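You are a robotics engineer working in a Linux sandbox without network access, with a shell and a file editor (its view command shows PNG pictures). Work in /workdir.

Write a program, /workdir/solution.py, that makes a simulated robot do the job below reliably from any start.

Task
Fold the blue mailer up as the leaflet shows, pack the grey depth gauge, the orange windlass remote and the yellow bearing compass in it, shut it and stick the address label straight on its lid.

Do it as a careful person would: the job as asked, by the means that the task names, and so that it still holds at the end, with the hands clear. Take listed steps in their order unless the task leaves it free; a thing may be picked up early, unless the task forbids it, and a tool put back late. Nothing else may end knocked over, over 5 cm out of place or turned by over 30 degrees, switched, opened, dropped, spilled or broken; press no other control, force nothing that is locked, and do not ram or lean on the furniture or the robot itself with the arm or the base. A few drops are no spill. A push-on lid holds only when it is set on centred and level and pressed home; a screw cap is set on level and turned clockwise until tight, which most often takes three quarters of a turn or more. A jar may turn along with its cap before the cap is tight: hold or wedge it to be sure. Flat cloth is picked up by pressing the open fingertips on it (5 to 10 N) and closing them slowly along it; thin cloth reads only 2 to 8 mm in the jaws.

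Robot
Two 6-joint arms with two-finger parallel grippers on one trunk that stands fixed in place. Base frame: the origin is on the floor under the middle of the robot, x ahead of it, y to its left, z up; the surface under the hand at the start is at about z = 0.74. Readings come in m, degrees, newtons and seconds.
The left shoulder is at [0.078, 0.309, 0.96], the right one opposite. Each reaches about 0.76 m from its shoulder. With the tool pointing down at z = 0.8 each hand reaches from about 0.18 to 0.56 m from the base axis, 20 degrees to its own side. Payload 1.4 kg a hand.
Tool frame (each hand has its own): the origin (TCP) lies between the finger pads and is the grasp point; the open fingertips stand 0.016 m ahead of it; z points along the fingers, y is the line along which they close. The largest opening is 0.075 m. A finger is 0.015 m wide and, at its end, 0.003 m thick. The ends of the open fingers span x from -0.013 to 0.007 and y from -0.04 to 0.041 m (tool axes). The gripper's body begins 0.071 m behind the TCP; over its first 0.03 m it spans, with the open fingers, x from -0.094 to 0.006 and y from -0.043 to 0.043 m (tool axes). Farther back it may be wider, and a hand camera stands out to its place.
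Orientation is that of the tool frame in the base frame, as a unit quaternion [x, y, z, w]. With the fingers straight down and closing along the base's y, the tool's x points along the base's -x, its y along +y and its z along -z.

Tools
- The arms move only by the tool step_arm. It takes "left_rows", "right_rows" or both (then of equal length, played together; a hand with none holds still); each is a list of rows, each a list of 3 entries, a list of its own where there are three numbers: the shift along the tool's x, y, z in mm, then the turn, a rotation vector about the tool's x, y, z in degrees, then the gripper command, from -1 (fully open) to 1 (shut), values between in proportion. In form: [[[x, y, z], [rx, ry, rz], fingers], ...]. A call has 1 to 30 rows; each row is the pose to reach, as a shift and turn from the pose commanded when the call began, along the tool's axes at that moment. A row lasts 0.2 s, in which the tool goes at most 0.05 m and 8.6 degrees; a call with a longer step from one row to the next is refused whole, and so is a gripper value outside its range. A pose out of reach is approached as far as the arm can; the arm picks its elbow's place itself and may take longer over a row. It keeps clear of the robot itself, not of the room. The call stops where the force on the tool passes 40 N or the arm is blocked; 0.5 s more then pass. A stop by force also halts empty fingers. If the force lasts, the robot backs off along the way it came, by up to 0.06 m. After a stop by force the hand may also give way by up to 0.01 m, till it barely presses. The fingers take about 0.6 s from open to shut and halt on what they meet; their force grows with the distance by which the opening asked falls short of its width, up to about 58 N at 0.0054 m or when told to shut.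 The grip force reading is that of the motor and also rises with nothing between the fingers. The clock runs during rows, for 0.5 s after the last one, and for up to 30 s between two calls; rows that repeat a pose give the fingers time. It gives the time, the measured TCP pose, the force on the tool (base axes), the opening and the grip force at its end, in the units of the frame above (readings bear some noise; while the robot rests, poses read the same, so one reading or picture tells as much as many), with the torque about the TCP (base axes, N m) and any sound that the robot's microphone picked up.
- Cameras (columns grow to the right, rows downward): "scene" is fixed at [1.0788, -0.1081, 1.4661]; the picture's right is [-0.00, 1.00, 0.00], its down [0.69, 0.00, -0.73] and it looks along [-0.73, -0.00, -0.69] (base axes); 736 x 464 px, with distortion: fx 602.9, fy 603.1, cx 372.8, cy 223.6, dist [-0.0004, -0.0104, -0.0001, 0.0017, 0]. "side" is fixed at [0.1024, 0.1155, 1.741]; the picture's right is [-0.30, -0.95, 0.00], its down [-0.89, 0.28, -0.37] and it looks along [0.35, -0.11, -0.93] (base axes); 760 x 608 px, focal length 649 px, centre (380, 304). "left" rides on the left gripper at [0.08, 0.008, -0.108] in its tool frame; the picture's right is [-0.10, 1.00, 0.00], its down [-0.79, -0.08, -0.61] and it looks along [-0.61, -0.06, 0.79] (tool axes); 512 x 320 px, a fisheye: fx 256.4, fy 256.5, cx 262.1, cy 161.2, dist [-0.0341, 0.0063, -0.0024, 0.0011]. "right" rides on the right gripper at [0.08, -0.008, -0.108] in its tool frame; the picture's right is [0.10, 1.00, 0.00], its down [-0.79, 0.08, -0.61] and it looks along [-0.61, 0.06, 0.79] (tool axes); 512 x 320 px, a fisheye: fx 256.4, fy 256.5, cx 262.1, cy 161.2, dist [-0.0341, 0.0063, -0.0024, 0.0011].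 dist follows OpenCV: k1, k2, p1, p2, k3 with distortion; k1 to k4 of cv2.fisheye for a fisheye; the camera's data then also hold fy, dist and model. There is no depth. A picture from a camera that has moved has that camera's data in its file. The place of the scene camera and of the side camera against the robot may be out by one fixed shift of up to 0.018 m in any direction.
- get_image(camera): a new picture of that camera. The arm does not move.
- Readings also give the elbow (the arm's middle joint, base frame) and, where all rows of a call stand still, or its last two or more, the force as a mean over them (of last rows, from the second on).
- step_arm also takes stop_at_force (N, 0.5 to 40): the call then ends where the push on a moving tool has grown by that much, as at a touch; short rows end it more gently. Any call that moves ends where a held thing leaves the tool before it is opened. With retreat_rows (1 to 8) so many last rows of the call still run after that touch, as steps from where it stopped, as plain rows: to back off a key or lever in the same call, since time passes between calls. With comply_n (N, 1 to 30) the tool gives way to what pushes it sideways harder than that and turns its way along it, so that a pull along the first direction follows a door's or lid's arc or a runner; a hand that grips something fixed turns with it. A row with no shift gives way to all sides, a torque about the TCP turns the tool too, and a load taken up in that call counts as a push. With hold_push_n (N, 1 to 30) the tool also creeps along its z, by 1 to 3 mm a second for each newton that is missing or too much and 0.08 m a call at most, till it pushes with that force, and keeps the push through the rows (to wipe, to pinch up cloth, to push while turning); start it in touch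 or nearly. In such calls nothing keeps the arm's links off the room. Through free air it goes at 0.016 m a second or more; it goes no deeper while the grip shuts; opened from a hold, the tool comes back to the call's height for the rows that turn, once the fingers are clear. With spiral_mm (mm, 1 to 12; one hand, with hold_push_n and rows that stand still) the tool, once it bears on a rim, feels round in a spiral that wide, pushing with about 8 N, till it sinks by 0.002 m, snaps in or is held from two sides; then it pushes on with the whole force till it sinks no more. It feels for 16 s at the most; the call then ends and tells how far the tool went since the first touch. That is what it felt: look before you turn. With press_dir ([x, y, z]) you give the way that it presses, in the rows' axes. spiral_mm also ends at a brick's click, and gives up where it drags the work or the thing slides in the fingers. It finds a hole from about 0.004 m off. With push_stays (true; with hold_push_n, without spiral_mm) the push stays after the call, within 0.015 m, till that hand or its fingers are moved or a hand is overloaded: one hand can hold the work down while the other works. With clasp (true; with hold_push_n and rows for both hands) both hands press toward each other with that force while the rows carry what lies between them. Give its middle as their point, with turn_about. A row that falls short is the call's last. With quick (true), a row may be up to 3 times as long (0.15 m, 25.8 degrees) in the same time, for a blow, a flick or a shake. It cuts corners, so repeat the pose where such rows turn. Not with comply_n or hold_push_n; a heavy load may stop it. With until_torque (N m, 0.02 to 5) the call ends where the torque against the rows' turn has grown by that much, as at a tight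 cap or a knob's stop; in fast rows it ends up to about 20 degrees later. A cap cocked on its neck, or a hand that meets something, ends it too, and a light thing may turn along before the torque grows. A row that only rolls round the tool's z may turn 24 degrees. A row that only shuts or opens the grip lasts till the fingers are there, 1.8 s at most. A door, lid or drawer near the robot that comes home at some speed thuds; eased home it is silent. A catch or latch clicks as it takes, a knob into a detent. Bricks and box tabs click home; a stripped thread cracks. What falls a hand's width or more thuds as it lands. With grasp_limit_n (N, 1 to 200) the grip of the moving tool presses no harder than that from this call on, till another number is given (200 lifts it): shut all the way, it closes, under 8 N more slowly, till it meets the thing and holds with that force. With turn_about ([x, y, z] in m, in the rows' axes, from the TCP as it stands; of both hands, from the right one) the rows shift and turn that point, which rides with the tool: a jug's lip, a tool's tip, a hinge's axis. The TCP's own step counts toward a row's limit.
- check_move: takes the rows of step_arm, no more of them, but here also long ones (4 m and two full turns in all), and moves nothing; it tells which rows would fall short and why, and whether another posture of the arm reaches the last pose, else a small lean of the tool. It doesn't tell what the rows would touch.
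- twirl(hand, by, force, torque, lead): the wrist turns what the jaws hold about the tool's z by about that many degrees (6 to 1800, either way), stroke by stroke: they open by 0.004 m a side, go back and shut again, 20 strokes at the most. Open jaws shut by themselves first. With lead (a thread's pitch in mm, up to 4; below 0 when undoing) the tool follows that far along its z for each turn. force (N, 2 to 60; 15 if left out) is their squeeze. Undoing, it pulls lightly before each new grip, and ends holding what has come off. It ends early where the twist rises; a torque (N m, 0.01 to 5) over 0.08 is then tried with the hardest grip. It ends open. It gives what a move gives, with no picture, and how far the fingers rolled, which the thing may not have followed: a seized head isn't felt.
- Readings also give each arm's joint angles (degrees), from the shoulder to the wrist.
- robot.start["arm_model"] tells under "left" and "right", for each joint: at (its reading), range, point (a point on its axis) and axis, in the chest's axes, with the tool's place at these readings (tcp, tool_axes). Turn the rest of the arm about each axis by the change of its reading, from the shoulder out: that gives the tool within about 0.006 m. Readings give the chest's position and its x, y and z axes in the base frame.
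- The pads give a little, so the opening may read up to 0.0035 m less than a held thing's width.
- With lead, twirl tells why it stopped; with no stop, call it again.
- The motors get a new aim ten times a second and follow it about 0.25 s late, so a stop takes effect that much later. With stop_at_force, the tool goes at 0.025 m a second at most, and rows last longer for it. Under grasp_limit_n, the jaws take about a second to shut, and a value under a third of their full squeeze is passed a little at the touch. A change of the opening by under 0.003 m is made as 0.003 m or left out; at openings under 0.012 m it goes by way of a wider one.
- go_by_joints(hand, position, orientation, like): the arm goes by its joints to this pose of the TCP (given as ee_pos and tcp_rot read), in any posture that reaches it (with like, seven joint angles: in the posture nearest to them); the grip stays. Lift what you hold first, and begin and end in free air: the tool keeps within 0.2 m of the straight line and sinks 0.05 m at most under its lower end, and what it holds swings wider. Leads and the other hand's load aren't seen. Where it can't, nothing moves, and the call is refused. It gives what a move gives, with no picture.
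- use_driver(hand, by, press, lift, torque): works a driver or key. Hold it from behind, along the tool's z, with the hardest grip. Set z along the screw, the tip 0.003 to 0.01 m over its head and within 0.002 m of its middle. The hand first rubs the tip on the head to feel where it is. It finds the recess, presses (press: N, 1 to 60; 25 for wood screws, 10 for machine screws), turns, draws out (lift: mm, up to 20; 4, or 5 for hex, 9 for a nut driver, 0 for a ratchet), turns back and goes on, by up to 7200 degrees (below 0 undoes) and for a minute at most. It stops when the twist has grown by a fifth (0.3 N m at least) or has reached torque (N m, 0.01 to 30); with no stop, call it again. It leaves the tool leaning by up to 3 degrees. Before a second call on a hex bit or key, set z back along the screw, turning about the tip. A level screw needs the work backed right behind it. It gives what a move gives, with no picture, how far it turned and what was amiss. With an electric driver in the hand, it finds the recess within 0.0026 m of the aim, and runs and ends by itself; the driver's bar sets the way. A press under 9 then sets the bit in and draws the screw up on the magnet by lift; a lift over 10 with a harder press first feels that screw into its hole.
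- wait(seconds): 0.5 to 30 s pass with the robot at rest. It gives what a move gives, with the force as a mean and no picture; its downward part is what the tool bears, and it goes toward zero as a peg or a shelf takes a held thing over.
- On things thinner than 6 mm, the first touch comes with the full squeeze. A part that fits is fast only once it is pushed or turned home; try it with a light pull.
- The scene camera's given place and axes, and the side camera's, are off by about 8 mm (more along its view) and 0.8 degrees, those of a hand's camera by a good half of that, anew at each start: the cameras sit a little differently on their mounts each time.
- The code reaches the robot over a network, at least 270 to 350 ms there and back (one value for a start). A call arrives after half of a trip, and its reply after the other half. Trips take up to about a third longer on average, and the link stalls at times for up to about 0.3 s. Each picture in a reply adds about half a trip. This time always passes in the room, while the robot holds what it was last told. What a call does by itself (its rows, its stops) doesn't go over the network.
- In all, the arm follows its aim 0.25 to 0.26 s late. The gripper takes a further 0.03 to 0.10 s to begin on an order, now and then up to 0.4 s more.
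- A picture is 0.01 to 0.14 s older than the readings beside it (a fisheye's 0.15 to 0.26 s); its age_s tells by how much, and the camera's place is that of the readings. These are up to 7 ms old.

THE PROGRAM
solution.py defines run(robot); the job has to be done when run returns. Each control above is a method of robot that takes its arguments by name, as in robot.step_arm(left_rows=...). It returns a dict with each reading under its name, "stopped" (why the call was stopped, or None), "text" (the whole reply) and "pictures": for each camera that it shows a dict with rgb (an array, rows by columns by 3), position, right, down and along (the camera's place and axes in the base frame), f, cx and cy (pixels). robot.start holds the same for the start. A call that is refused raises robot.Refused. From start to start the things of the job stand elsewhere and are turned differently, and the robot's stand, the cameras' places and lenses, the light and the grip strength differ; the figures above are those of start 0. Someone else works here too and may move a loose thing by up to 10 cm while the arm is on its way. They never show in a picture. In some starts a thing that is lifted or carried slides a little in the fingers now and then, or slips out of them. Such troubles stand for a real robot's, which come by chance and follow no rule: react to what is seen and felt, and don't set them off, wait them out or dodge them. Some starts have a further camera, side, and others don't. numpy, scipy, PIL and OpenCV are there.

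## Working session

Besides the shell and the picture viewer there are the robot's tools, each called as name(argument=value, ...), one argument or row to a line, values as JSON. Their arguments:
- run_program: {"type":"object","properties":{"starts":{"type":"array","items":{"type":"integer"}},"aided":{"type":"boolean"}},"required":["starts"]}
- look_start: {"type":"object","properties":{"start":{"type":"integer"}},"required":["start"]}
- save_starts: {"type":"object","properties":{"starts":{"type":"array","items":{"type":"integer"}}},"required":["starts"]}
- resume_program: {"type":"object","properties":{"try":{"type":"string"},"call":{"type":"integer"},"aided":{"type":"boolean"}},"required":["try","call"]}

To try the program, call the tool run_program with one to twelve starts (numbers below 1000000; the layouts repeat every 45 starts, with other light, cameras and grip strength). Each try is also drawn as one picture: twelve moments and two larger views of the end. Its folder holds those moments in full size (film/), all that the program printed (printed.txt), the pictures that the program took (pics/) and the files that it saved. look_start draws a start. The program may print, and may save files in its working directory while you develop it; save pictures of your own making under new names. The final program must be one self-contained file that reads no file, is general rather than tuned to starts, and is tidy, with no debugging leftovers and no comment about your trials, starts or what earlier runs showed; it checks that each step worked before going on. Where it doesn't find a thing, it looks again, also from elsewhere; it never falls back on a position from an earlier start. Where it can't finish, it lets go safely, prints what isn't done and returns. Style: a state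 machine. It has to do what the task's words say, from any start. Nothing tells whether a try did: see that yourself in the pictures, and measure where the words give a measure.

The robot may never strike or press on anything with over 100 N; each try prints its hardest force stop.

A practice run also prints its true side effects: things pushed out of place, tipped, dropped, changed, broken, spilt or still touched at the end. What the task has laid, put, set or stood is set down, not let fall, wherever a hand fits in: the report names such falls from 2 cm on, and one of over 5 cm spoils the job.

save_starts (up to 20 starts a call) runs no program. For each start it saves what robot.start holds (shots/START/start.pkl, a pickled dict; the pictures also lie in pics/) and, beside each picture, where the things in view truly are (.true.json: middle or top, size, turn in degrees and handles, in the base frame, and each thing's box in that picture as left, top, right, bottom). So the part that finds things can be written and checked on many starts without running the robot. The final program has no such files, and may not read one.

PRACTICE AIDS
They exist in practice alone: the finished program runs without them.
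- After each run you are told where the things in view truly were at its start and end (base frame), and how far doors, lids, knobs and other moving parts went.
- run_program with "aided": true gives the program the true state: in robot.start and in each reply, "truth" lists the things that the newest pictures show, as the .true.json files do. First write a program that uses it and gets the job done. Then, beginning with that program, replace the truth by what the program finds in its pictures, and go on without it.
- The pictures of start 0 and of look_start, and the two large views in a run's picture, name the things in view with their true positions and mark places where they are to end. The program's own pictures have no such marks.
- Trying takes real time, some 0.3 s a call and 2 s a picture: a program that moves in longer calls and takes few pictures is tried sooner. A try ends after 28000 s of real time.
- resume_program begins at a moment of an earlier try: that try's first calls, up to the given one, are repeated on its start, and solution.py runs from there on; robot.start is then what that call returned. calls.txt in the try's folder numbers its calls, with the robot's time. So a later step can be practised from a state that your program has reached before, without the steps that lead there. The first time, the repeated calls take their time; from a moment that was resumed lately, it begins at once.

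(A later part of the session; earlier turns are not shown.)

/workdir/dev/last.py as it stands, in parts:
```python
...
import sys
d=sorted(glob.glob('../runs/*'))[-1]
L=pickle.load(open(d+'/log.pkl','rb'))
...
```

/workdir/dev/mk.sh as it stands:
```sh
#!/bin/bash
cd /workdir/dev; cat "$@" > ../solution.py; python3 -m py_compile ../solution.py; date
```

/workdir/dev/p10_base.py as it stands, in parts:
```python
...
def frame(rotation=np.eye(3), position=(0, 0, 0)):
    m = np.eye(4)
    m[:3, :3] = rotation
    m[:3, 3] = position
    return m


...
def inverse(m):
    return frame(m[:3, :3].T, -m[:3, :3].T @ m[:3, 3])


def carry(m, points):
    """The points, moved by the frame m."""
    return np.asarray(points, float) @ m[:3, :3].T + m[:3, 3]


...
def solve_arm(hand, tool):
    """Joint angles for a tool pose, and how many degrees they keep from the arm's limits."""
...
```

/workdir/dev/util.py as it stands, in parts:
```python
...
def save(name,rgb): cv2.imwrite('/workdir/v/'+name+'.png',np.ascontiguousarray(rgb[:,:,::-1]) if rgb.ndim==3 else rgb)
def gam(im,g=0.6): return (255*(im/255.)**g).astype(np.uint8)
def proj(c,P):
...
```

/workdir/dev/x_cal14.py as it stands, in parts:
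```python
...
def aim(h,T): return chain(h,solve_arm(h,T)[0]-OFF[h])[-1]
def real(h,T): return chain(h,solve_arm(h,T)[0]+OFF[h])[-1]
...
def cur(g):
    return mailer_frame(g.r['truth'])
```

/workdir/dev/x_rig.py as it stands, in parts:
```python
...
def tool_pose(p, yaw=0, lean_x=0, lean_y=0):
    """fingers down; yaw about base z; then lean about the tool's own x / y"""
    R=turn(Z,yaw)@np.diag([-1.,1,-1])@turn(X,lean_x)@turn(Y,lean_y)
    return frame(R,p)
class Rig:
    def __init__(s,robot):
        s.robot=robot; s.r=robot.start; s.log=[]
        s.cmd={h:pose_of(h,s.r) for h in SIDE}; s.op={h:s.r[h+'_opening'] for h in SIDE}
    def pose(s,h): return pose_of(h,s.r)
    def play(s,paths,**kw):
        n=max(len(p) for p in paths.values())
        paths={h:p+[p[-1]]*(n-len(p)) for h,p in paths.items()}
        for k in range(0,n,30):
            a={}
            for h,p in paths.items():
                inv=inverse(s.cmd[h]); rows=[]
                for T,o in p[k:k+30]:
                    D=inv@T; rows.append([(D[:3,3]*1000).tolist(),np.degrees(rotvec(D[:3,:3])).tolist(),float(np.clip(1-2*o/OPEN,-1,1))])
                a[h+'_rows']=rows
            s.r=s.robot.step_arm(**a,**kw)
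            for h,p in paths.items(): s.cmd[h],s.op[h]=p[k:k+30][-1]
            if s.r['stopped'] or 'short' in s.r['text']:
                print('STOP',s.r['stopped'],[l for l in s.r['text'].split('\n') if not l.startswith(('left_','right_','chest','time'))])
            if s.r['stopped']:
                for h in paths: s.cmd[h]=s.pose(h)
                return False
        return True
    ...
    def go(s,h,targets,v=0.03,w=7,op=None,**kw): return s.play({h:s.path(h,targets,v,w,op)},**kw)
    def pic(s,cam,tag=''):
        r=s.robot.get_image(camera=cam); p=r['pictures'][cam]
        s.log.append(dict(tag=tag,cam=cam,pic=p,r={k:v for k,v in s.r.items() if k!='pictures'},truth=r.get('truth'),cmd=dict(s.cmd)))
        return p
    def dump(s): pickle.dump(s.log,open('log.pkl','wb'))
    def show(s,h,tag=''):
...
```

View /workdir/start0/pics/000_scene.png

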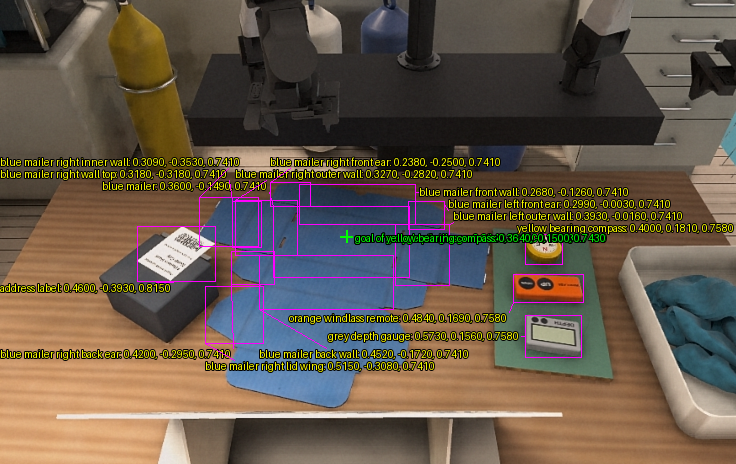

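View /workdir/start0/pics/000_side.png

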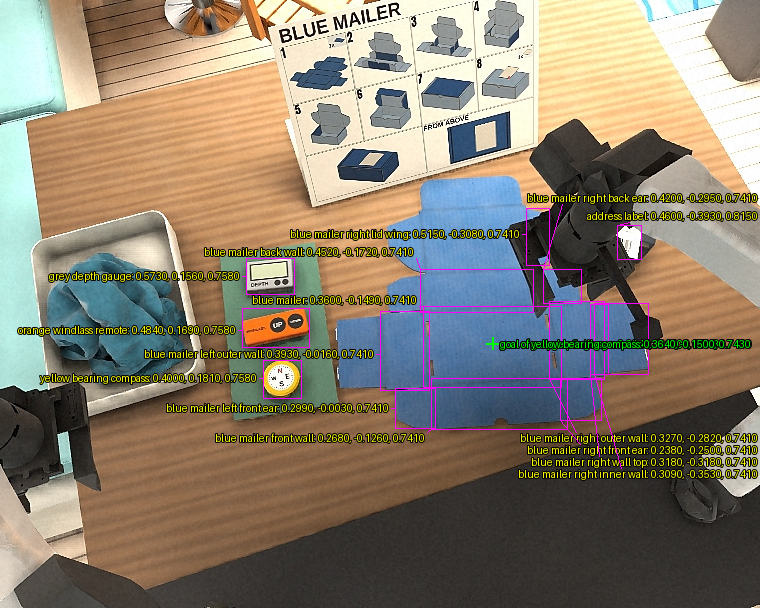

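```bash
cd /workdir/dev; cat >> x_cal14.py <<'EOF'
def atf(h,M,p,yaw,lx,ly,side,op):
    R=M[:3,:3]@tool_pose((0,0,0),yaw,lx,ly)[:3,:3]
    T=frame(R,carry(M,np.array(p)/1000.)-R@np.array([0.001,side*op/2,0.016]))
    if solve_arm(h,T)[1]<0: print('UNREACH',h,p,solve_arm(h,T))
    return aim(h,T)
def rep2(g,M,h,tag=''):
    T=g.r.get('truth') or []
    a='  '.join((t['name'].replace('blue mailer ','').replace('right','R').replace('left','L')+' %.0f'%t['now']) for t in T if 'now' in t and abs(t['now'])>=0.5)
    m=[t for t in T if t['name']=='blue mailer']
    m=' box %s %s %s'%((carry(inverse(M),m[0]['centre'])*1000).round(),m[0]['yaw'],m[0]['tilt']) if m else ''
    op=g.r[h+'_opening']; P=inverse(M)@real(h,g.pose(h))
    print(tag,h[0],'tips',*[(carry(P,(0.001,s*op/2,0.016))*1000).round(1) for s in (-1,1)],'op %.1f g %.0f'%(op*1000,g.r[h+'_grasp_force']),'F',(M[:3,:3].T@g.r[h+'_ft_force']).round(1),a,m)
EOF
cat > e7.py <<'EOF'
def run(robot):
    g=Rig(robot); M=cur(g); h='right'
    g.pic('side')
    u0=-56; v0=-40
    g.go(h,atf(h,M,(u0,v0,60),90,2.5,0,-1,0.075),op=0.075)
    for z in (15,8,4,0,-4):
        g.go(h,atf(h,M,(u0,v0,z),90,2.5,0,-1,0.075),v=0.01); rep2(g,M,h,z)
    g.pic(h,'down')
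    for op in (0.071,0.067,0.063):
        g.play({h:[(atf(h,M,(u0,v0,-4),90,2.5,0,-1,op),op)]*2}); rep2(g,M,h,op)
    g.pic(h,'closed')
    for a in (-3,-10,-20,-30,-40):
        g.go(h,atf(h,M,(u0,v0,-4),90,a,0,-1,op),w=3); rep2(g,M,h,a)
        if a in(-10,-40): g.pic(h,a)
    g.play({h:[(atf(h,M,(u0,v0,-4),90,a,0,-1,0.075),0.075)]*3}); rep2(g,M,h,'open')
    g.pic('scene','open'); g.pic('side','open')
    g.dump()
EOF
./mk.sh p10_base.py p15_body.py p20_model.py x_rig.py x_cal14.py e7.py
```

```text
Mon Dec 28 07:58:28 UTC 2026
```

run_program(
  starts=[14],
  aided=true,
)

```text
start 14: the program ran to its end; ended at 26 s after 22 calls; force stops 0; side effects: ml box is still touched; picture: runs/011_start14/film.png
truly, at the start (base frame, m): blue mailer middle [0.394, -0.033, 0.741], turned -76.0 degrees; grey depth gauge middle [0.628, 0.269, 0.758], turned -97.0 degrees; blue mailer inside top [0.397, -0.032, 0.743], turned -76.0 degrees; orange windlass remote middle [0.538, 0.275, 0.758], turned -90.0 degrees; yellow bearing compass middle [0.454, 0.281, 0.758], turned -94.0 degrees; address label middle [0.533, -0.335, 0.815], turned -53.0 degrees; blue mailer front wall middle [0.302, -0.057, 0.741], turned to 0.0 degrees (shut 90.0, open 0.0); blue mailer right front ear middle [0.334, -0.18, 0.741], turned to -0.0 degrees (shut 90.0, open 0.0); blue mailer right outer wall middle [0.427, -0.166, 0.741], turned to 0.0 degrees (shut 90.0, open 0.0); blue mailer right wall top middle [0.436, -0.202, 0.741], turned to 0.0 degrees (shut 90.0, open 0.0); blue mailer right inner wall middle [0.445, -0.237, 0.741], turned to 0.0 degrees (shut 90.0, open 0.0); blue mailer left front ear middle [0.271, 0.067, 0.741], turned to -0.0 degrees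 (shut 90.0, open 0.0); blue mailer right back ear middle [0.516, -0.134, 0.741], turned to 0.0 degrees (shut 90.0, open 0.0); blue mailer back wall middle [0.486, -0.01, 0.741], turned to -0.0 degrees (shut 90.0, open 0.0); blue mailer left outer wall middle [0.36, 0.099, 0.741], turned to 0.0 degrees (shut 90.0, open 0.0); blue mailer left wall top middle [0.351, 0.135, 0.741], turned to 0.0 degrees (shut 90.0, open 0.0)
truly, at the end (base frame, m): blue mailer middle [0.407, -0.025, 0.742], turned -73.0 degrees; grey depth gauge middle [0.628, 0.269, 0.758], turned -97.0 degrees; blue mailer inside top [0.411, -0.024, 0.743], turned -73.0 degrees; orange windlass remote middle [0.538, 0.275, 0.758], turned -90.0 degrees; yellow bearing compass middle [0.454, 0.281, 0.758], turned -94.0 degrees; address label middle [0.533, -0.335, 0.815], turned -53.0 degrees; blue mailer front wall middle [0.317, -0.052, 0.742], turned to 0.1 degrees (shut 90.0, open 0.0); blue mailer right front ear middle [0.354, -0.174, 0.742], turned to 0.0 degrees (shut 90.0, open 0.0); blue mailer right outer wall middle [0.447, -0.156, 0.742], turned to 0.0 degrees (shut 90.0, open 0.0); blue mailer right wall top middle [0.458, -0.191, 0.742], turned to 0.0 degrees (shut 90.0, open 0.0); blue mailer left front ear middle [0.281, 0.07, 0.742], turned to 0.0 degrees (shut 90.0, open 0.0); blue mailer back wall middle [0.499, 0.003, 0.741], turned to -0.0 degrees (shut 90.0, open 0.0); blue mailer right inner wall middle [0.468, -0.226, 0.742], turned to 0.0 degrees (shut 90.0, open 0.0); blue mailer right back ear middle [0.534, -0.12, 0.742], turned to 0.0 degrees (shut 90.0, open 0.0); blue mailer left outer wall middle [0.368, 0.106, 0.742], turned to 0.0 degrees (shut 90.0, open 0.0);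 blue mailer left wall top middle [0.357, 0.142, 0.742], turned to 0.0 degrees (shut 90.0, open 0.0)
truly, parts that move: blue mailer front wall turns from 90 (shut) to 0 (open) degrees: 0 at the start, 0 to 0.1 on the way, 0.1 at the end; blue mailer right front ear turns from 90 (shut) to 0 (open) degrees: -0 at the start, -0 to -0 on the way, 0 at the end; blue mailer right outer wall turns from 90 (shut) to 0 (open) degrees: 0 at the start, 0 to 0 on the way, 0 at the end; blue mailer right wall top turns from 90 (shut) to 0 (open) degrees: 0 at the start, 0 to 0 on the way, 0 at the end; blue mailer right inner wall turns from 90 (shut) to 0 (open) degrees: 0 at the start, 0 to 0 on the way, 0 at the end; blue mailer left front ear turns from 90 (shut) to 0 (open) degrees: -0 at the start, -0 to -0 on the way, 0 at the end; blue mailer right back ear turns from 90 (shut) to 0 (open) degrees: 0 at the start, 0 to 0 on the way, 0 at the end; blue mailer back wall turns from 90 (shut) to 0 (open) degrees: -0 at the start, -0 to -0 on the way, -0 at the end
15 r tips [-54.2 -39.1  16.9] [-129.   -38.8   13. ] op 74.9 g 0 F [-0.6  0.6 -0.6]   box [0. 0. 1.] -76.0 0
8 r tips [-54.5 -39.5   9.8] [-129.3  -39.1    6. ] op 74.9 g 0 F [ 0.9 -0.8  1.1]   box [0. 0. 1.] -76.0 0
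4 r tips [-54.6 -39.6   7. ] [-129.4  -39.2    3.2] op 74.9 g 0 F [ 0.  -0.7  1.2]   box [0. 0. 2.] -76.0 0
0 r tips [-54.8 -39.3   6.6] [-129.6  -38.9    2.8] op 74.9 g 0 F [-0.8 -1.1  4.2]   box [0. 0. 2.] -76.0 0
-4 r tips [-54.8 -39.5   6.6] [-129.6  -39.1    2.8] op 74.9 g 0 F [-2.  -0.3  7.5]   box [0. 0. 2.] -76.0 0
0.071 r tips [-57.4 -39.6   5.2] [-128.5  -39.5    2.3] op 71.1 g 0 F [-2.4 -0.8  7.1]   box [0. 0. 2.] -76.0 0
0.067 r tips [-59.9 -40.1   4.4] [-127.1  -40.     2.6] op 67.3 g 1 F [-1.4  0.2  5.3]   box [ 1. -0.  2.] -76.0 0
0.063 r tips [-62.5 -40.9   4.2] [-126.   -40.8    2.7] op 63.5 g 1 F [-1.5  0.9  7.4]   box [ 2. -0.  2.] -76.0 0
-3 r tips [-60.6 -40.7   2.1] [-123.6  -40.7    6.1] op 63.1 g 0 F [-2.9 -0.3  4.9]   box [ 3. -1.  2.] -76.0 0
-10 r tips [-61.5 -40.6   2.2] [-123.4  -40.5   14.1] op 63.1 g 0 F [-3.1 -0.5  4.3]   box [ 3. -1.  2.] -76.0 0
-20 r tips [-62.6 -41.8   2.8] [-121.6  -41.4   25.3] op 63.1 g 0 F [-1.2 -0.5  2. ]   box [ 3. -1.  2.] -76.0 0
-30 r tips [-62.9 -42.2   3.2] [-117.   -41.5   35.8] op 63.1 g 0 F [-1.8 -0.9  2.3]   box [ 3. -1.  2.] -76.0 0
UNREACH right (-56, -40, -4) (array([ 37.2912,  72.2828, -38.6284,  93.9678,  14.7239, -71.7489]), -5.967792214516464)
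-40 r tips [-44.1 -35.4   2.9] [-95.7 -35.1  38.6] op 62.7 g 0 F [-3.8 -0.2  4.2]   box [13.  4.  2.] -74.0 0
UNREACH right (-56, -40, -4) (array([ 37.5179,  70.437 , -35.7735,  92.9112,  14.8622, -71.5631]), -4.911185989777721)
open r tips [-40.7 -34.2   3. ] [-102.2  -34.2   45.7] op 74.9 g 0 F [1.3 0.3 4.2]   box [15.  5.  2.] -73.0 0
```

```bash
cd /workdir/dev; python3 - <<'EOF'
from util import *
L=pickle.load(open('../runs/011_start14/log.pkl','rb'))
ims=[]
for l in L[1:5]:
    im=l['pic']['rgb'][60:260,96:416]
    im=cv2.resize(im,None,fx=2.5,fy=2.5,interpolation=cv2.INTER_CUBIC); cv2.putText(im,str(l['tag']),(5,20),0,0.6,(0,255,0),2); ims.append(im)
save('a',gam(np.vstack([np.hstack(ims[:2]),np.hstack(ims[2:])]),0.7))
EOF
```

```text
(no output)
```

View /workdir/v/a.png

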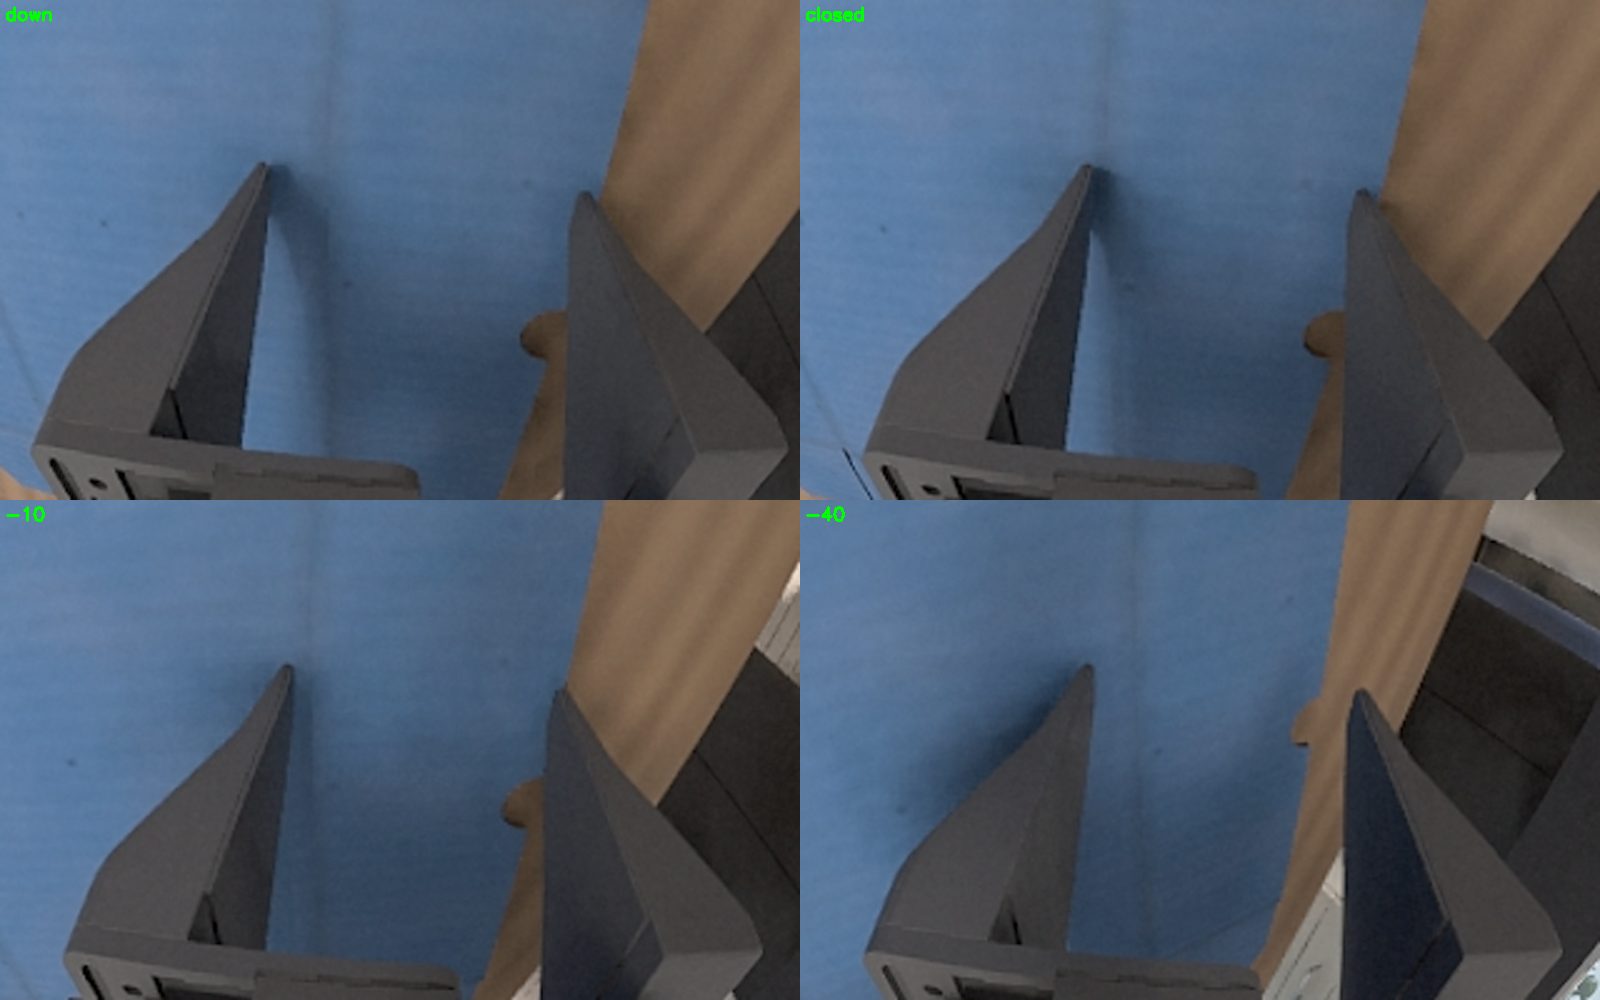

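```bash
cd /workdir/dev; cat > e7.py <<'EOF'
def run(robot):
    g=Rig(robot); M=cur(g); h='right'
    g.pic('side')
    u0=-66; v0=-40
    g.go(h,atf(h,M,(u0,v0,60),90,2.5,0,-1,0.075),op=0.075)
    for z in (15,4,-4):
        g.go(h,atf(h,M,(u0,v0,z),90,2.5,0,-1,0.075),v=0.01); rep2(g,M,h,z)
    g.pic(h,'down')
    for op in (0.071,0.067,0.063):
        g.play({h:[(atf(h,M,(u0,v0,-4),90,2.5,0,-1,op),op)]*2}); rep2(g,M,h,op)
    g.pic(h,'closed')
    for a,op in ((-3,0.060),(-10,0.057),(-20,0.057),(-30,0.057)):
        g.go(h,atf(h,M,(u0,v0,-5),90,a,0,-1,op),w=3,op=op); rep2(g,M,h,a)
        if a in(-10,-30): g.pic(h,a)
    g.play({h:[(atf(h,M,(u0,v0,-4),90,a,0,-1,0.075),0.075)]*3}); rep2(g,M,h,'open')
    g.pic('scene','open'); g.pic('side','open')
    g.dump()
EOF
./mk.sh p10_base.py p15_body.py p20_model.py x_rig.py x_cal14.py e7.py
cat > zoom.py <<'EOF'
from util import *
import sys
d=sorted(glob.glob('../runs/*'))[-1]
L=pickle.load(open(d+'/log.pkl','rb'))
sel=eval('L['+sys.argv[1]+']') if len(sys.argv)>1 else L
ims=[]
for l in sel:
    im=l['pic']['rgb']
    if l['cam'] in('scene','side'):
        p=proj(l['pic'],np.array([0.39,-0.04,0.8])); x=int(np.clip(p[0]-160,0,im.shape[1]-320)); y=int(np.clip(p[1]-100,0,im.shape[0]-200)); im=im[y:y+200,x:x+320]
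    else: im=im[40:240,96:416]
    im=cv2.resize(im,(512,320),interpolation=cv2.INTER_CUBIC); cv2.putText(im,str(l['tag']),(5,20),0,0.6,(0,255,0),2); ims.append(im)
n=3 if len(ims)>4 else 2
while len(ims)%n: ims.append(0*ims[0])
save('a',gam(np.vstack([np.hstack(ims[j:j+n]) for j in range(0,len(ims),n)]),0.75))
EOF
```

```text
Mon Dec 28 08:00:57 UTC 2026
```

run_program(
  starts=[14],
  aided=true,
)

```text
start 14: the program ran to its end; ended at 22 s after 19 calls; force stops 0; side effects: ml box front is still touched; picture: runs/012_start14/film.png
truly, at the start (base frame, m): blue mailer middle [0.394, -0.033, 0.741], turned -76.0 degrees; grey depth gauge middle [0.628, 0.269, 0.758], turned -97.0 degrees; blue mailer inside top [0.397, -0.032, 0.743], turned -76.0 degrees; orange windlass remote middle [0.538, 0.275, 0.758], turned -90.0 degrees; yellow bearing compass middle [0.454, 0.281, 0.758], turned -94.0 degrees; address label middle [0.533, -0.335, 0.815], turned -53.0 degrees; blue mailer front wall middle [0.302, -0.057, 0.741], turned to 0.0 degrees (shut 90.0, open 0.0); blue mailer right front ear middle [0.334, -0.18, 0.741], turned to -0.0 degrees (shut 90.0, open 0.0); blue mailer right outer wall middle [0.427, -0.166, 0.741], turned to 0.0 degrees (shut 90.0, open 0.0); blue mailer right wall top middle [0.436, -0.202, 0.741], turned to 0.0 degrees (shut 90.0, open 0.0); blue mailer right inner wall middle [0.445, -0.237, 0.741], turned to 0.0 degrees (shut 90.0, open 0.0); blue mailer left front ear middle [0.271, 0.067, 0.741], turned to -0.0 degrees (shut 90.0, open 0.0); blue mailer right back ear middle [0.516, -0.134, 0.741], turned to 0.0 degrees (shut 90.0, open 0.0); blue mailer back wall middle [0.486, -0.01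, 0.741], turned to -0.0 degrees (shut 90.0, open 0.0); blue mailer left outer wall middle [0.36, 0.099, 0.741], turned to 0.0 degrees (shut 90.0, open 0.0); blue mailer left wall top middle [0.351, 0.135, 0.741], turned to 0.0 degrees (shut 90.0, open 0.0)
truly, at the end (base frame, m): blue mailer middle [0.4, -0.032, 0.742], turned -76.0 degrees; grey depth gauge middle [0.628, 0.269, 0.758], turned -97.0 degrees; blue mailer inside top [0.404, -0.031, 0.743], turned -76.0 degrees; orange windlass remote middle [0.538, 0.275, 0.758], turned -90.0 degrees; yellow bearing compass middle [0.454, 0.281, 0.758], turned -94.0 degrees; address label middle [0.533, -0.335, 0.815], turned -53.0 degrees; blue mailer front wall middle [0.308, -0.055, 0.742], turned to 0.0 degrees (shut 90.0, open 0.0); blue mailer right front ear middle [0.341, -0.179, 0.742], turned to 0.0 degrees (shut 90.0, open 0.0); blue mailer right outer wall middle [0.434, -0.165, 0.742], turned to 0.0 degrees (shut 90.0, open 0.0); blue mailer right wall top middle [0.443, -0.2, 0.742], turned to -0.0 degrees (shut 90.0, open 0.0); blue mailer left front ear middle [0.277, 0.069, 0.742], turned to 0.0 degrees (shut 90.0, open 0.0); blue mailer right inner wall middle [0.452, -0.235, 0.742], turned to -0.0 degrees (shut 90.0, open 0.0); blue mailer back wall middle [0.492, -0.008, 0.742], turned to -0.0 degrees (shut 90.0, open 0.0); blue mailer left outer wall middle [0.366, 0.101, 0.742], turned to 0.0 degrees (shut 90.0, open 0.0); blue mailer right back ear middle [0.522, -0.132, 0.742], turned to 0.0 degrees (shut 90.0, open 0.0); blue mailer left wall top middle [0.357, 0.137, 0.742], turned to 0.0 degrees (shut 90.0, open 0.0)
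truly, parts that move: blue mailer front wall turns from 90 (shut) to 0 (open) degrees: 0 at the start, 0 to 0 on the way, 0 at the end; blue mailer right front ear turns from 90 (shut) to 0 (open) degrees: -0 at the start, -0 to -0 on the way, 0 at the end; blue mailer right outer wall turns from 90 (shut) to 0 (open) degrees: 0 at the start, 0 to 0 on the way, 0 at the end; blue mailer right wall top turns from 90 (shut) to 0 (open) degrees: 0 at the start, 0 to 0 on the way, -0 at the end; blue mailer right inner wall turns from 90 (shut) to 0 (open) degrees: 0 at the start, 0 to 0 on the way, -0 at the end; blue mailer left front ear turns from 90 (shut) to 0 (open) degrees: -0 at the start, -0 to -0 on the way, 0 at the end; blue mailer right back ear turns from 90 (shut) to 0 (open) degrees: 0 at the start, 0 to 0 on the way, 0 at the end; blue mailer back wall turns from 90 (shut) to 0 (open) degrees: -0 at the start, -0 to -0 on the way, -0 at the end
15 r tips [-64.7 -39.2  16.6] [-139.5  -38.7   13.1] op 74.9 g 0 F [-0.8  0.3 -0.4]   box [0. 0. 1.] -76.0 0
4 r tips [-64.8 -39.2   5.6] [-139.7  -38.7    2.2] op 74.9 g 0 F [-0.3 -0.4  0.5]   box [0. 0. 1.] -76.0 0
-4 r tips [-64.5 -39.3   3.6] [-139.3  -39.     0.1] op 74.9 g 0 F [-0.2 -0.4  6.3]   box [0. 0. 1.] -76.0 0
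0.071 r tips [-67.  -39.9   3.3] [-138.   -39.7    0.2] op 71.1 g 0 F [-1.   0.8  4.6]   box [0. 0. 1.] -76.0 0
0.067 r tips [-69.6 -40.3   2.5] [-136.5  -40.     0.2] op 66.9 g 0 F [-1.6 -0.4  4.3]   box [0. 0. 2.] -76.0 0
0.063 r tips [-70.6 -40.3   2.7] [-133.3  -40.1    0.7] op 62.7 g 0 F [-2.9  1.   5.5]   box [ 1. -0.  2.] -76.0 0
-3 r tips [-69.9 -40.2   2.2] [-129.5  -39.9    5.8] op 59.7 g 0 F [-2.4  0.2  4.4]   box [ 5. -0.  2.] -76.0 0
-10 r tips [-70.6 -40.5   2.3] [-125.9  -40.3   12.4] op 56.2 g 0 F [-1.6 -0.4  2.8]   box [ 5. -0.  2.] -76.0 0
-20 r tips [-71.9 -41.2   2.6] [-124.9  -40.9   22.7] op 56.6 g 0 F [-2.2 -0.8  2.8]   box [ 5. -0.  2.] -76.0 0
-30 r tips [-72.2 -41.7   3.3] [-120.6  -41.    32.7] op 56.6 g 0 F [-2.4 -0.2  2.7]   box [ 5. -0.  2.] -76.0 0
open r tips [-71.5 -40.6   3.4] [-135.5  -40.    42.3] op 74.9 g 0 F [-2.2 -0.6  2.8]   box [ 6. -0.  2.] -76.0 0
```

```bash
cd /workdir/dev; python3 zoom.py 1:
```

```text
(no output)
```

View /workdir/v/a.png

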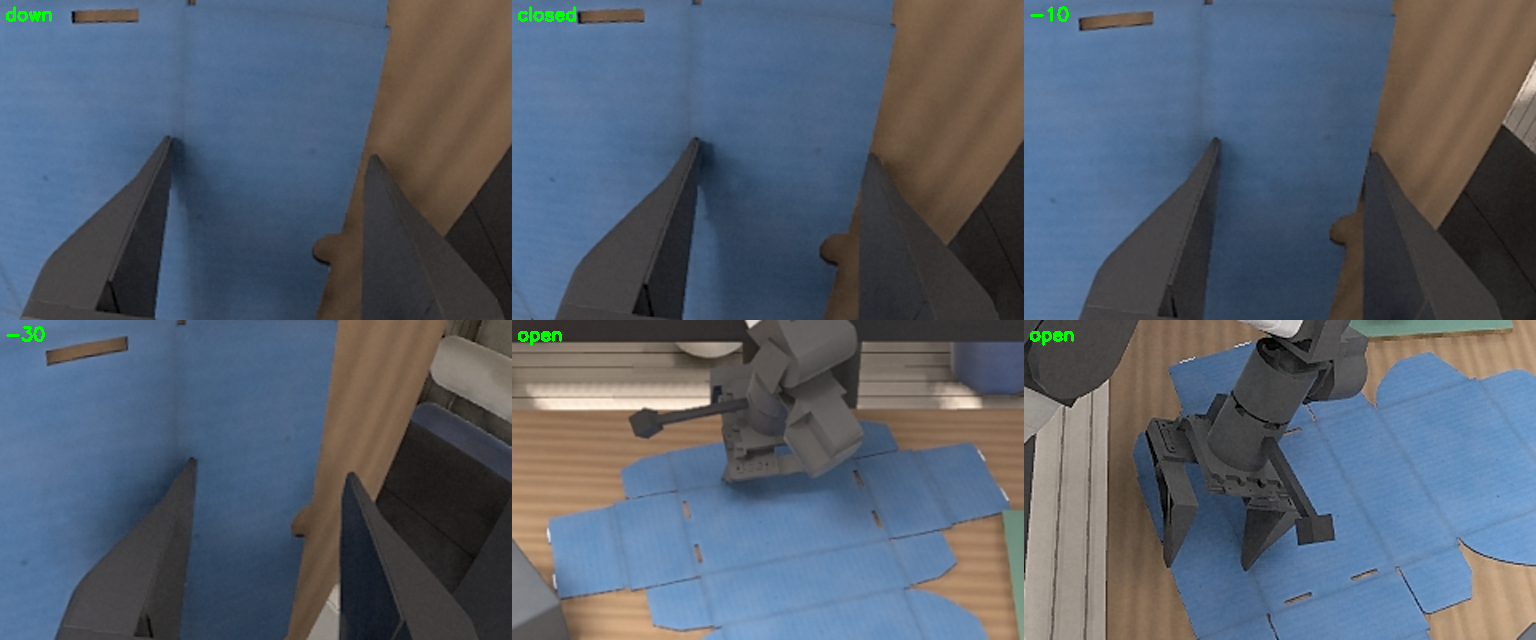

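```bash
cd /workdir/dev; cat > e7.py <<'EOF'
def run(robot):
    g=Rig(robot); h='right'
    g.pic('side')
    u0=-66; v0=-40
    for mode,zp in (('pos',-16),('lim',-16),('lim2',-24)):
        M=cur(g); print(mode)
        g.go(h,atf(h,M,(u0,v0,30),90,2.5,0,-1,0.075),op=0.075,grasp_limit_n=200)
        for z in (8,-4):
            g.go(h,atf(h,M,(u0,v0,z),90,2.5,0,-1,0.075),v=0.01)
        op=0.064
        g.play({h:[(atf(h,M,(u0,v0,-4),90,2.5,0,-1,op),op)]*2}); rep2(g,M,h,op)
        g.go(h,atf(h,M,(u0,v0,zp),90,2.5,0,-1,op),v=0.004); rep2(g,M,h,'press')
        if mode=='pos':
            for a,op in ((2,0.061),(1,0.058),(-1,0.055),(-5,0.052),(-15,0.052),(-28,0.052)):
                g.go(h,atf(h,M,(u0,v0,zp),90,a,0,-1,op),w=3,op=op); rep2(g,M,h,a)
        else:
            for a in (2.5,1,-1,-5,-15,-28):
                g.go(h,[atf(h,M,(u0,v0,zp),90,a,0,-1,0.062)]*2,w=3,op=0.05,grasp_limit_n=4 if mode=='lim' else 6); rep2(g,M,h,a)
        g.pic(h,mode)
        g.play({h:[(atf(h,M,(u0,v0,-4),90,a,0,-1,0.075),0.075)]*3},grasp_limit_n=200); rep2(g,M,h,'open')
        g.go(h,atf(h,M,(u0,v0,50),90,a,0,-1,0.075)); rep2(g,M,h,'up')
        if [t for t in g.r['truth'] if t['name'].endswith('front wall')][0]['now']>2: break
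    g.pic('scene','open'); g.pic('side','open')
    g.dump()
EOF
./mk.sh p10_base.py p15_body.py p20_model.py x_rig.py x_cal14.py e7.py
```

```text
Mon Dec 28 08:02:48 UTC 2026
```

run_program(
  starts=[14],
  aided=true,
)

```text
start 14: the program ran to its end; ended at 61 s after 45 calls; force stops 0; side effects: none; picture: runs/013_start14/film.png
truly, at the start (base frame, m): blue mailer middle [0.394, -0.033, 0.741], turned -76.0 degrees; grey depth gauge middle [0.628, 0.269, 0.758], turned -97.0 degrees; blue mailer inside top [0.397, -0.032, 0.743], turned -76.0 degrees; orange windlass remote middle [0.538, 0.275, 0.758], turned -90.0 degrees; yellow bearing compass middle [0.454, 0.281, 0.758], turned -94.0 degrees; address label middle [0.533, -0.335, 0.815], turned -53.0 degrees; blue mailer front wall middle [0.302, -0.057, 0.741], turned to 0.0 degrees (shut 90.0, open 0.0); blue mailer right front ear middle [0.334, -0.18, 0.741], turned to -0.0 degrees (shut 90.0, open 0.0); blue mailer right outer wall middle [0.427, -0.166, 0.741], turned to 0.0 degrees (shut 90.0, open 0.0); blue mailer right wall top middle [0.436, -0.202, 0.741], turned to 0.0 degrees (shut 90.0, open 0.0); blue mailer right inner wall middle [0.445, -0.237, 0.741], turned to 0.0 degrees (shut 90.0, open 0.0); blue mailer left front ear middle [0.271, 0.067, 0.741], turned to -0.0 degrees (shut 90.0, open 0.0); blue mailer right back ear middle [0.516, -0.134, 0.741], turned to 0.0 degrees (shut 90.0, open 0.0); blue mailer back wall middle [0.486, -0.01, 0.741], turned to -0.0 degrees (shut 90.0, open 0.0); blue mailer left outer wall middle [0.36, 0.099, 0.741], turned to 0.0 degrees (shut 90.0, open 0.0); blue mailer left wall top middle [0.351, 0.135,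 0.741], turned to 0.0 degrees (shut 90.0, open 0.0)
truly, at the end (base frame, m): blue mailer middle [0.402, -0.03, 0.742], turned -75.0 degrees; grey depth gauge middle [0.628, 0.269, 0.758], turned -97.0 degrees; blue mailer inside top [0.406, -0.029, 0.743], turned -75.0 degrees; orange windlass remote middle [0.539, 0.275, 0.758], turned -90.0 degrees; yellow bearing compass middle [0.454, 0.281, 0.758], turned -94.0 degrees; address label middle [0.533, -0.335, 0.815], turned -53.0 degrees; blue mailer front wall middle [0.311, -0.054, 0.745], turned to 5.5 degrees (shut 90.0, open 0.0); blue mailer right front ear middle [0.345, -0.177, 0.745], turned to 1.2 degrees (shut 90.0, open 0.0); blue mailer right outer wall middle [0.438, -0.162, 0.742], turned to 0.0 degrees (shut 90.0, open 0.0); blue mailer right wall top middle [0.447, -0.198, 0.742], turned to -0.0 degrees (shut 90.0, open 0.0); blue mailer left front ear middle [0.279, 0.069, 0.745], turned to 0.1 degrees (shut 90.0, open 0.0); blue mailer back wall middle [0.494, -0.005, 0.742], turned to -0.0 degrees (shut 90.0, open 0.0); blue mailer right inner wall middle [0.457, -0.233, 0.742], turned to -0.0 degrees (shut 90.0, open 0.0); blue mailer left outer wall middle [0.367, 0.103, 0.742], turned to 0.0 degrees (shut 90.0, open 0.0); blue mailer right back ear middle [0.526, -0.129, 0.742], turned to 0.0 degrees (shut 90.0, open 0.0); blue mailer left wall top middle [0.357, 0.138, 0.742], turned to 0.0 degrees (shut 90.0, open 0.0)
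truly, parts that move: blue mailer front wall turns from 90 (shut) to 0 (open) degrees: 0 at the start, 0 to 17.1 on the way, 5.5 at the end; blue mailer right front ear turns from 90 (shut) to 0 (open) degrees: -0 at the start, -0 to 1.3 on the way, 1.2 at the end; blue mailer right outer wall turns from 90 (shut) to 0 (open) degrees: 0 at the start, 0 to 0 on the way, 0 at the end; blue mailer right wall top turns from 90 (shut) to 0 (open) degrees: 0 at the start, 0 to 0 on the way, -0 at the end; blue mailer right inner wall turns from 90 (shut) to 0 (open) degrees: 0 at the start, 0 to 0 on the way, -0 at the end; blue mailer left front ear turns from 90 (shut) to 0 (open) degrees: -0 at the start, -0 to 0.1 on the way, 0.1 at the end; blue mailer right back ear turns from 90 (shut) to 0 (open) degrees: 0 at the start, 0 to 0 on the way, 0 at the end; blue mailer back wall turns from 90 (shut) to 0 (open) degrees: -0 at the start, -0 to -0 on the way, -0 at the end
tips [-70.9 -40.8   1.2] [-134.7  -40.4   -1.1] op 63.8 g 0 F [-5.3  0.2 14. ] R front ear 1  box [-0.  0.  2.] -75.0 0
2.5 r tips [-71.  -40.7   1.7] [-132.6  -40.6   -0.5] op 61.6 g 3 F [-4.7  1.1 13. ] R front ear 1  box [2. 0. 2.] -75.0 0
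1 r tips [-71.1 -40.7   1.5] [-132.7  -40.5    0.5] op 61.6 g 3 F [-4.3  0.6 11.4] front wall 1  R front ear 1  box [2. 0. 2.] -75.0 0
-1 r tips [-70.9 -40.9   1.7] [-132.5  -40.8    3.1] op 61.6 g 3 F [-5.   1.5 11. ] front wall 3  R front ear 1  box [2. 0. 2.] -75.0 0
-5 r tips [-70.9 -40.9   1.8] [-132.3  -40.8    7.4] op 61.6 g 3 F [-3.8  0.5  9.9] front wall 7  R front ear 1  box [2. 0. 2.] -75.0 0
-15 r tips [-73.8 -40.8   1.6] [-122.5  -40.4   14.8] op 50.5 g 0 F [-1.6  0.2  7.3] R front ear 1  box [1. 1. 2.] -75.0 0
-28 r tips [-75.3 -41.7   2.6] [-119.9  -41.1   27.1] op 50.9 g 0 F [ 0.1 -0.4  4.8] R front ear 1  box [1. 1. 2.] -75.0 0
open r tips [-74.6 -41.9   3.4] [-139.1  -40.7   40.6] op 74.5 g 0 F [ 0.1 -0.3  2.7] R front ear 1  box [1. 1. 2.] -75.0 0
up r tips [-67.7 -40.8  45.9] [-133.6  -40.1   81.4] op 74.9 g 0 F [ 0.4 -0.2 -0.9] R front ear 1  box [1. 1. 2.] -75.0 0
lim2
0.064 r tips [-69.8 -40.    2.3] [-133.6  -39.6    0.1] op 63.8 g 0 F [-1.7 -1.1  5.2] R front ear 1  box [ 1. -0.  2.] -75.0 0
press r tips [-70.1 -40.    1.1] [-133.9  -39.6   -1.3] op 63.8 g 0 F [-6.5 -0.6 17.7] R front ear 1  box [ 1. -0.  2.] -75.0 0
2.5 r tips [-71.2 -39.9   1. ] [-133.   -39.8   -1.2] op 61.9 g 7 F [-6.3  0.9 17.8] R front ear 1  box [ 1. -0.  2.] -75.0 0
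1 r tips [-71.  -40.    1.1] [-132.8  -39.8    0.2] op 61.9 g 8 F [-5.   1.8 17.5] front wall 1  R front ear 1  box [ 1. -0.  2.] -75.0 0
-1 r tips [-70.9 -40.1   0.8] [-132.8  -40.     2.2] op 61.9 g 7 F [-6.9  1.2 16. ] front wall 3  R front ear 1  box [ 1. -0.  2.] -75.0 0
-5 r tips [-70.9 -40.    1.1] [-132.5  -39.9    6.6] op 61.9 g 7 F [-4.8  1.4 14.2] front wall 7  R front ear 1  box [ 1. -0.  2.] -75.0 0
-15 r tips [-71.2 -40.4   1.4] [-130.9  -40.5   18.1] op 61.9 g 7 F [-3.8  1.  11.9] front wall 17  R front ear 1  box [ 2. -1.  1.] -75.0 0
-28 r tips [-75.4 -40.8   2.1] [-119.5  -40.2   26.7] op 50.5 g 0 F [-0.1 -0.3  7.6] front wall 6  R front ear 1  box [ 1. -0.  2.] -75.0 0
open r tips [-75.4 -41.2   3.6] [-140.4  -40.2   40.8] op 74.9 g 0 F [-0.8  0.4  3.8] front wall 6  R front ear 1  box [0. 0. 2.] -75.0 0
up r tips [-68.7 -38.6  46.7] [-134.6  -38.4   82.3] op 74.9 g 0 F [ 1.1  0.9 -1.2] front wall 6  R front ear 1  box [0. 0. 2.] -75.0 0
```

```bash
cd /workdir/dev; python3 - <<'EOF'
s=open('x_rig.py').read()
s=s.replace("s.log=[]\n","s.log=[]; s.hist=[]\n")
s=s.replace("            if s.r['stopped'] or 'short'","            s.hist.append((dict(s.cmd),{k:v for k,v in s.r.items() if k not in('pictures','truth')}))\n            if s.r['stopped'] or 'short'")
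s=s.replace("pickle.dump(s.log,open('log.pkl','wb'))","pickle.dump(s.log,open('log.pkl','wb')); pickle.dump(s.hist,open('hist.pkl','wb'))")
open('x_rig.py','w').write(s)
EOF
cat > e8.py <<'EOF'
def ang(g,name): return [t for t in g.r['truth'] if t['name'].endswith(name)][0]['now']
def flap_grip(h,M,theta,r,v0,dz=0,lean=None):
    a=np.radians(theta); p=np.array([-61.5-6-r*np.cos(a),v0,1.5+r*np.sin(a)+dz])
    return atf(h,M,p,90,90-theta if lean is None else lean,0,0,0)
def run(robot):
    g=Rig(robot); h='right'
    g.pic('side')
    u0=-66; v0=-40; zp=-24
    M=cur(g)
    g.go(h,atf(h,M,(u0,v0,30),90,2.5,0,-1,0.075),op=0.075,grasp_limit_n=200)
    for z in (8,-4):
        g.go(h,atf(h,M,(u0,v0,z),90,2.5,0,-1,0.075),v=0.01)
    op=0.064
    g.play({h:[(atf(h,M,(u0,v0,-4),90,2.5,0,-1,op),op)]*2}); rep2(g,M,h,op)
    g.go(h,atf(h,M,(u0,v0,zp),90,2.5,0,-1,op),v=0.004); rep2(g,M,h,'press')
    for a,zp in ((2.5,-24),(-5,-27),(-15,-32),(-22,-35),(-30,-38)):
        g.go(h,[atf(h,M,(u0,v0,zp),90,a,0,-1,0.062)]*2,w=2,op=0.05,grasp_limit_n=6); rep2(g,M,h,a)
    g.pic(h,'30')
    g.play({h:[(atf(h,M,(u0,v0,-4),90,a,0,-1,0.075),0.075)]*3},grasp_limit_n=200); rep2(g,M,h,'open')
    g.go(h,atf(h,M,(u0,v0,70),90,a,0,-1,0.075)); rep2(g,M,h,'up')
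    M=cur(g); th=ang(g,'front wall')
    g.go(h,flap_grip(h,M,th,100,v0,40,lean=50),op=0.04)
    g.go(h,flap_grip(h,M,th,100,v0,6,lean=50)); g.pic(h,'pre'); rep2(g,M,h,'pre')
    g.go(h,flap_grip(h,M,th,52,v0,6,lean=50),v=0.01); g.pic(h,'in'); rep2(g,M,h,'in')
    g.go(h,flap_grip(h,M,40,45,v0),v=0.005); rep2(g,M,h,'40')
    for top in (60,90,105,120):
        g.go(h,g.cmd[h],op=0); g.go(h,[g.cmd[h]]*3); rep2(g,M,h,'shut')
        g.go(h,[flap_grip(h,M,t,45,v0) for t in np.linspace(th if top>60 else 40,top,6)],w=4); rep2(g,M,h,top)
        g.go(h,[g.cmd[h]]*3,op=0.075); rep2(g,M,h,'open'); th=top
        g.r=robot.wait(seconds=10); rep2(g,M,h,'wait')
        g.pic('scene',top)
    g.dump()
EOF
./mk.sh p10_base.py p15_body.py p20_model.py x_rig.py x_cal14.py e8.py
```

```text
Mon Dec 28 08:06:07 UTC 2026
```

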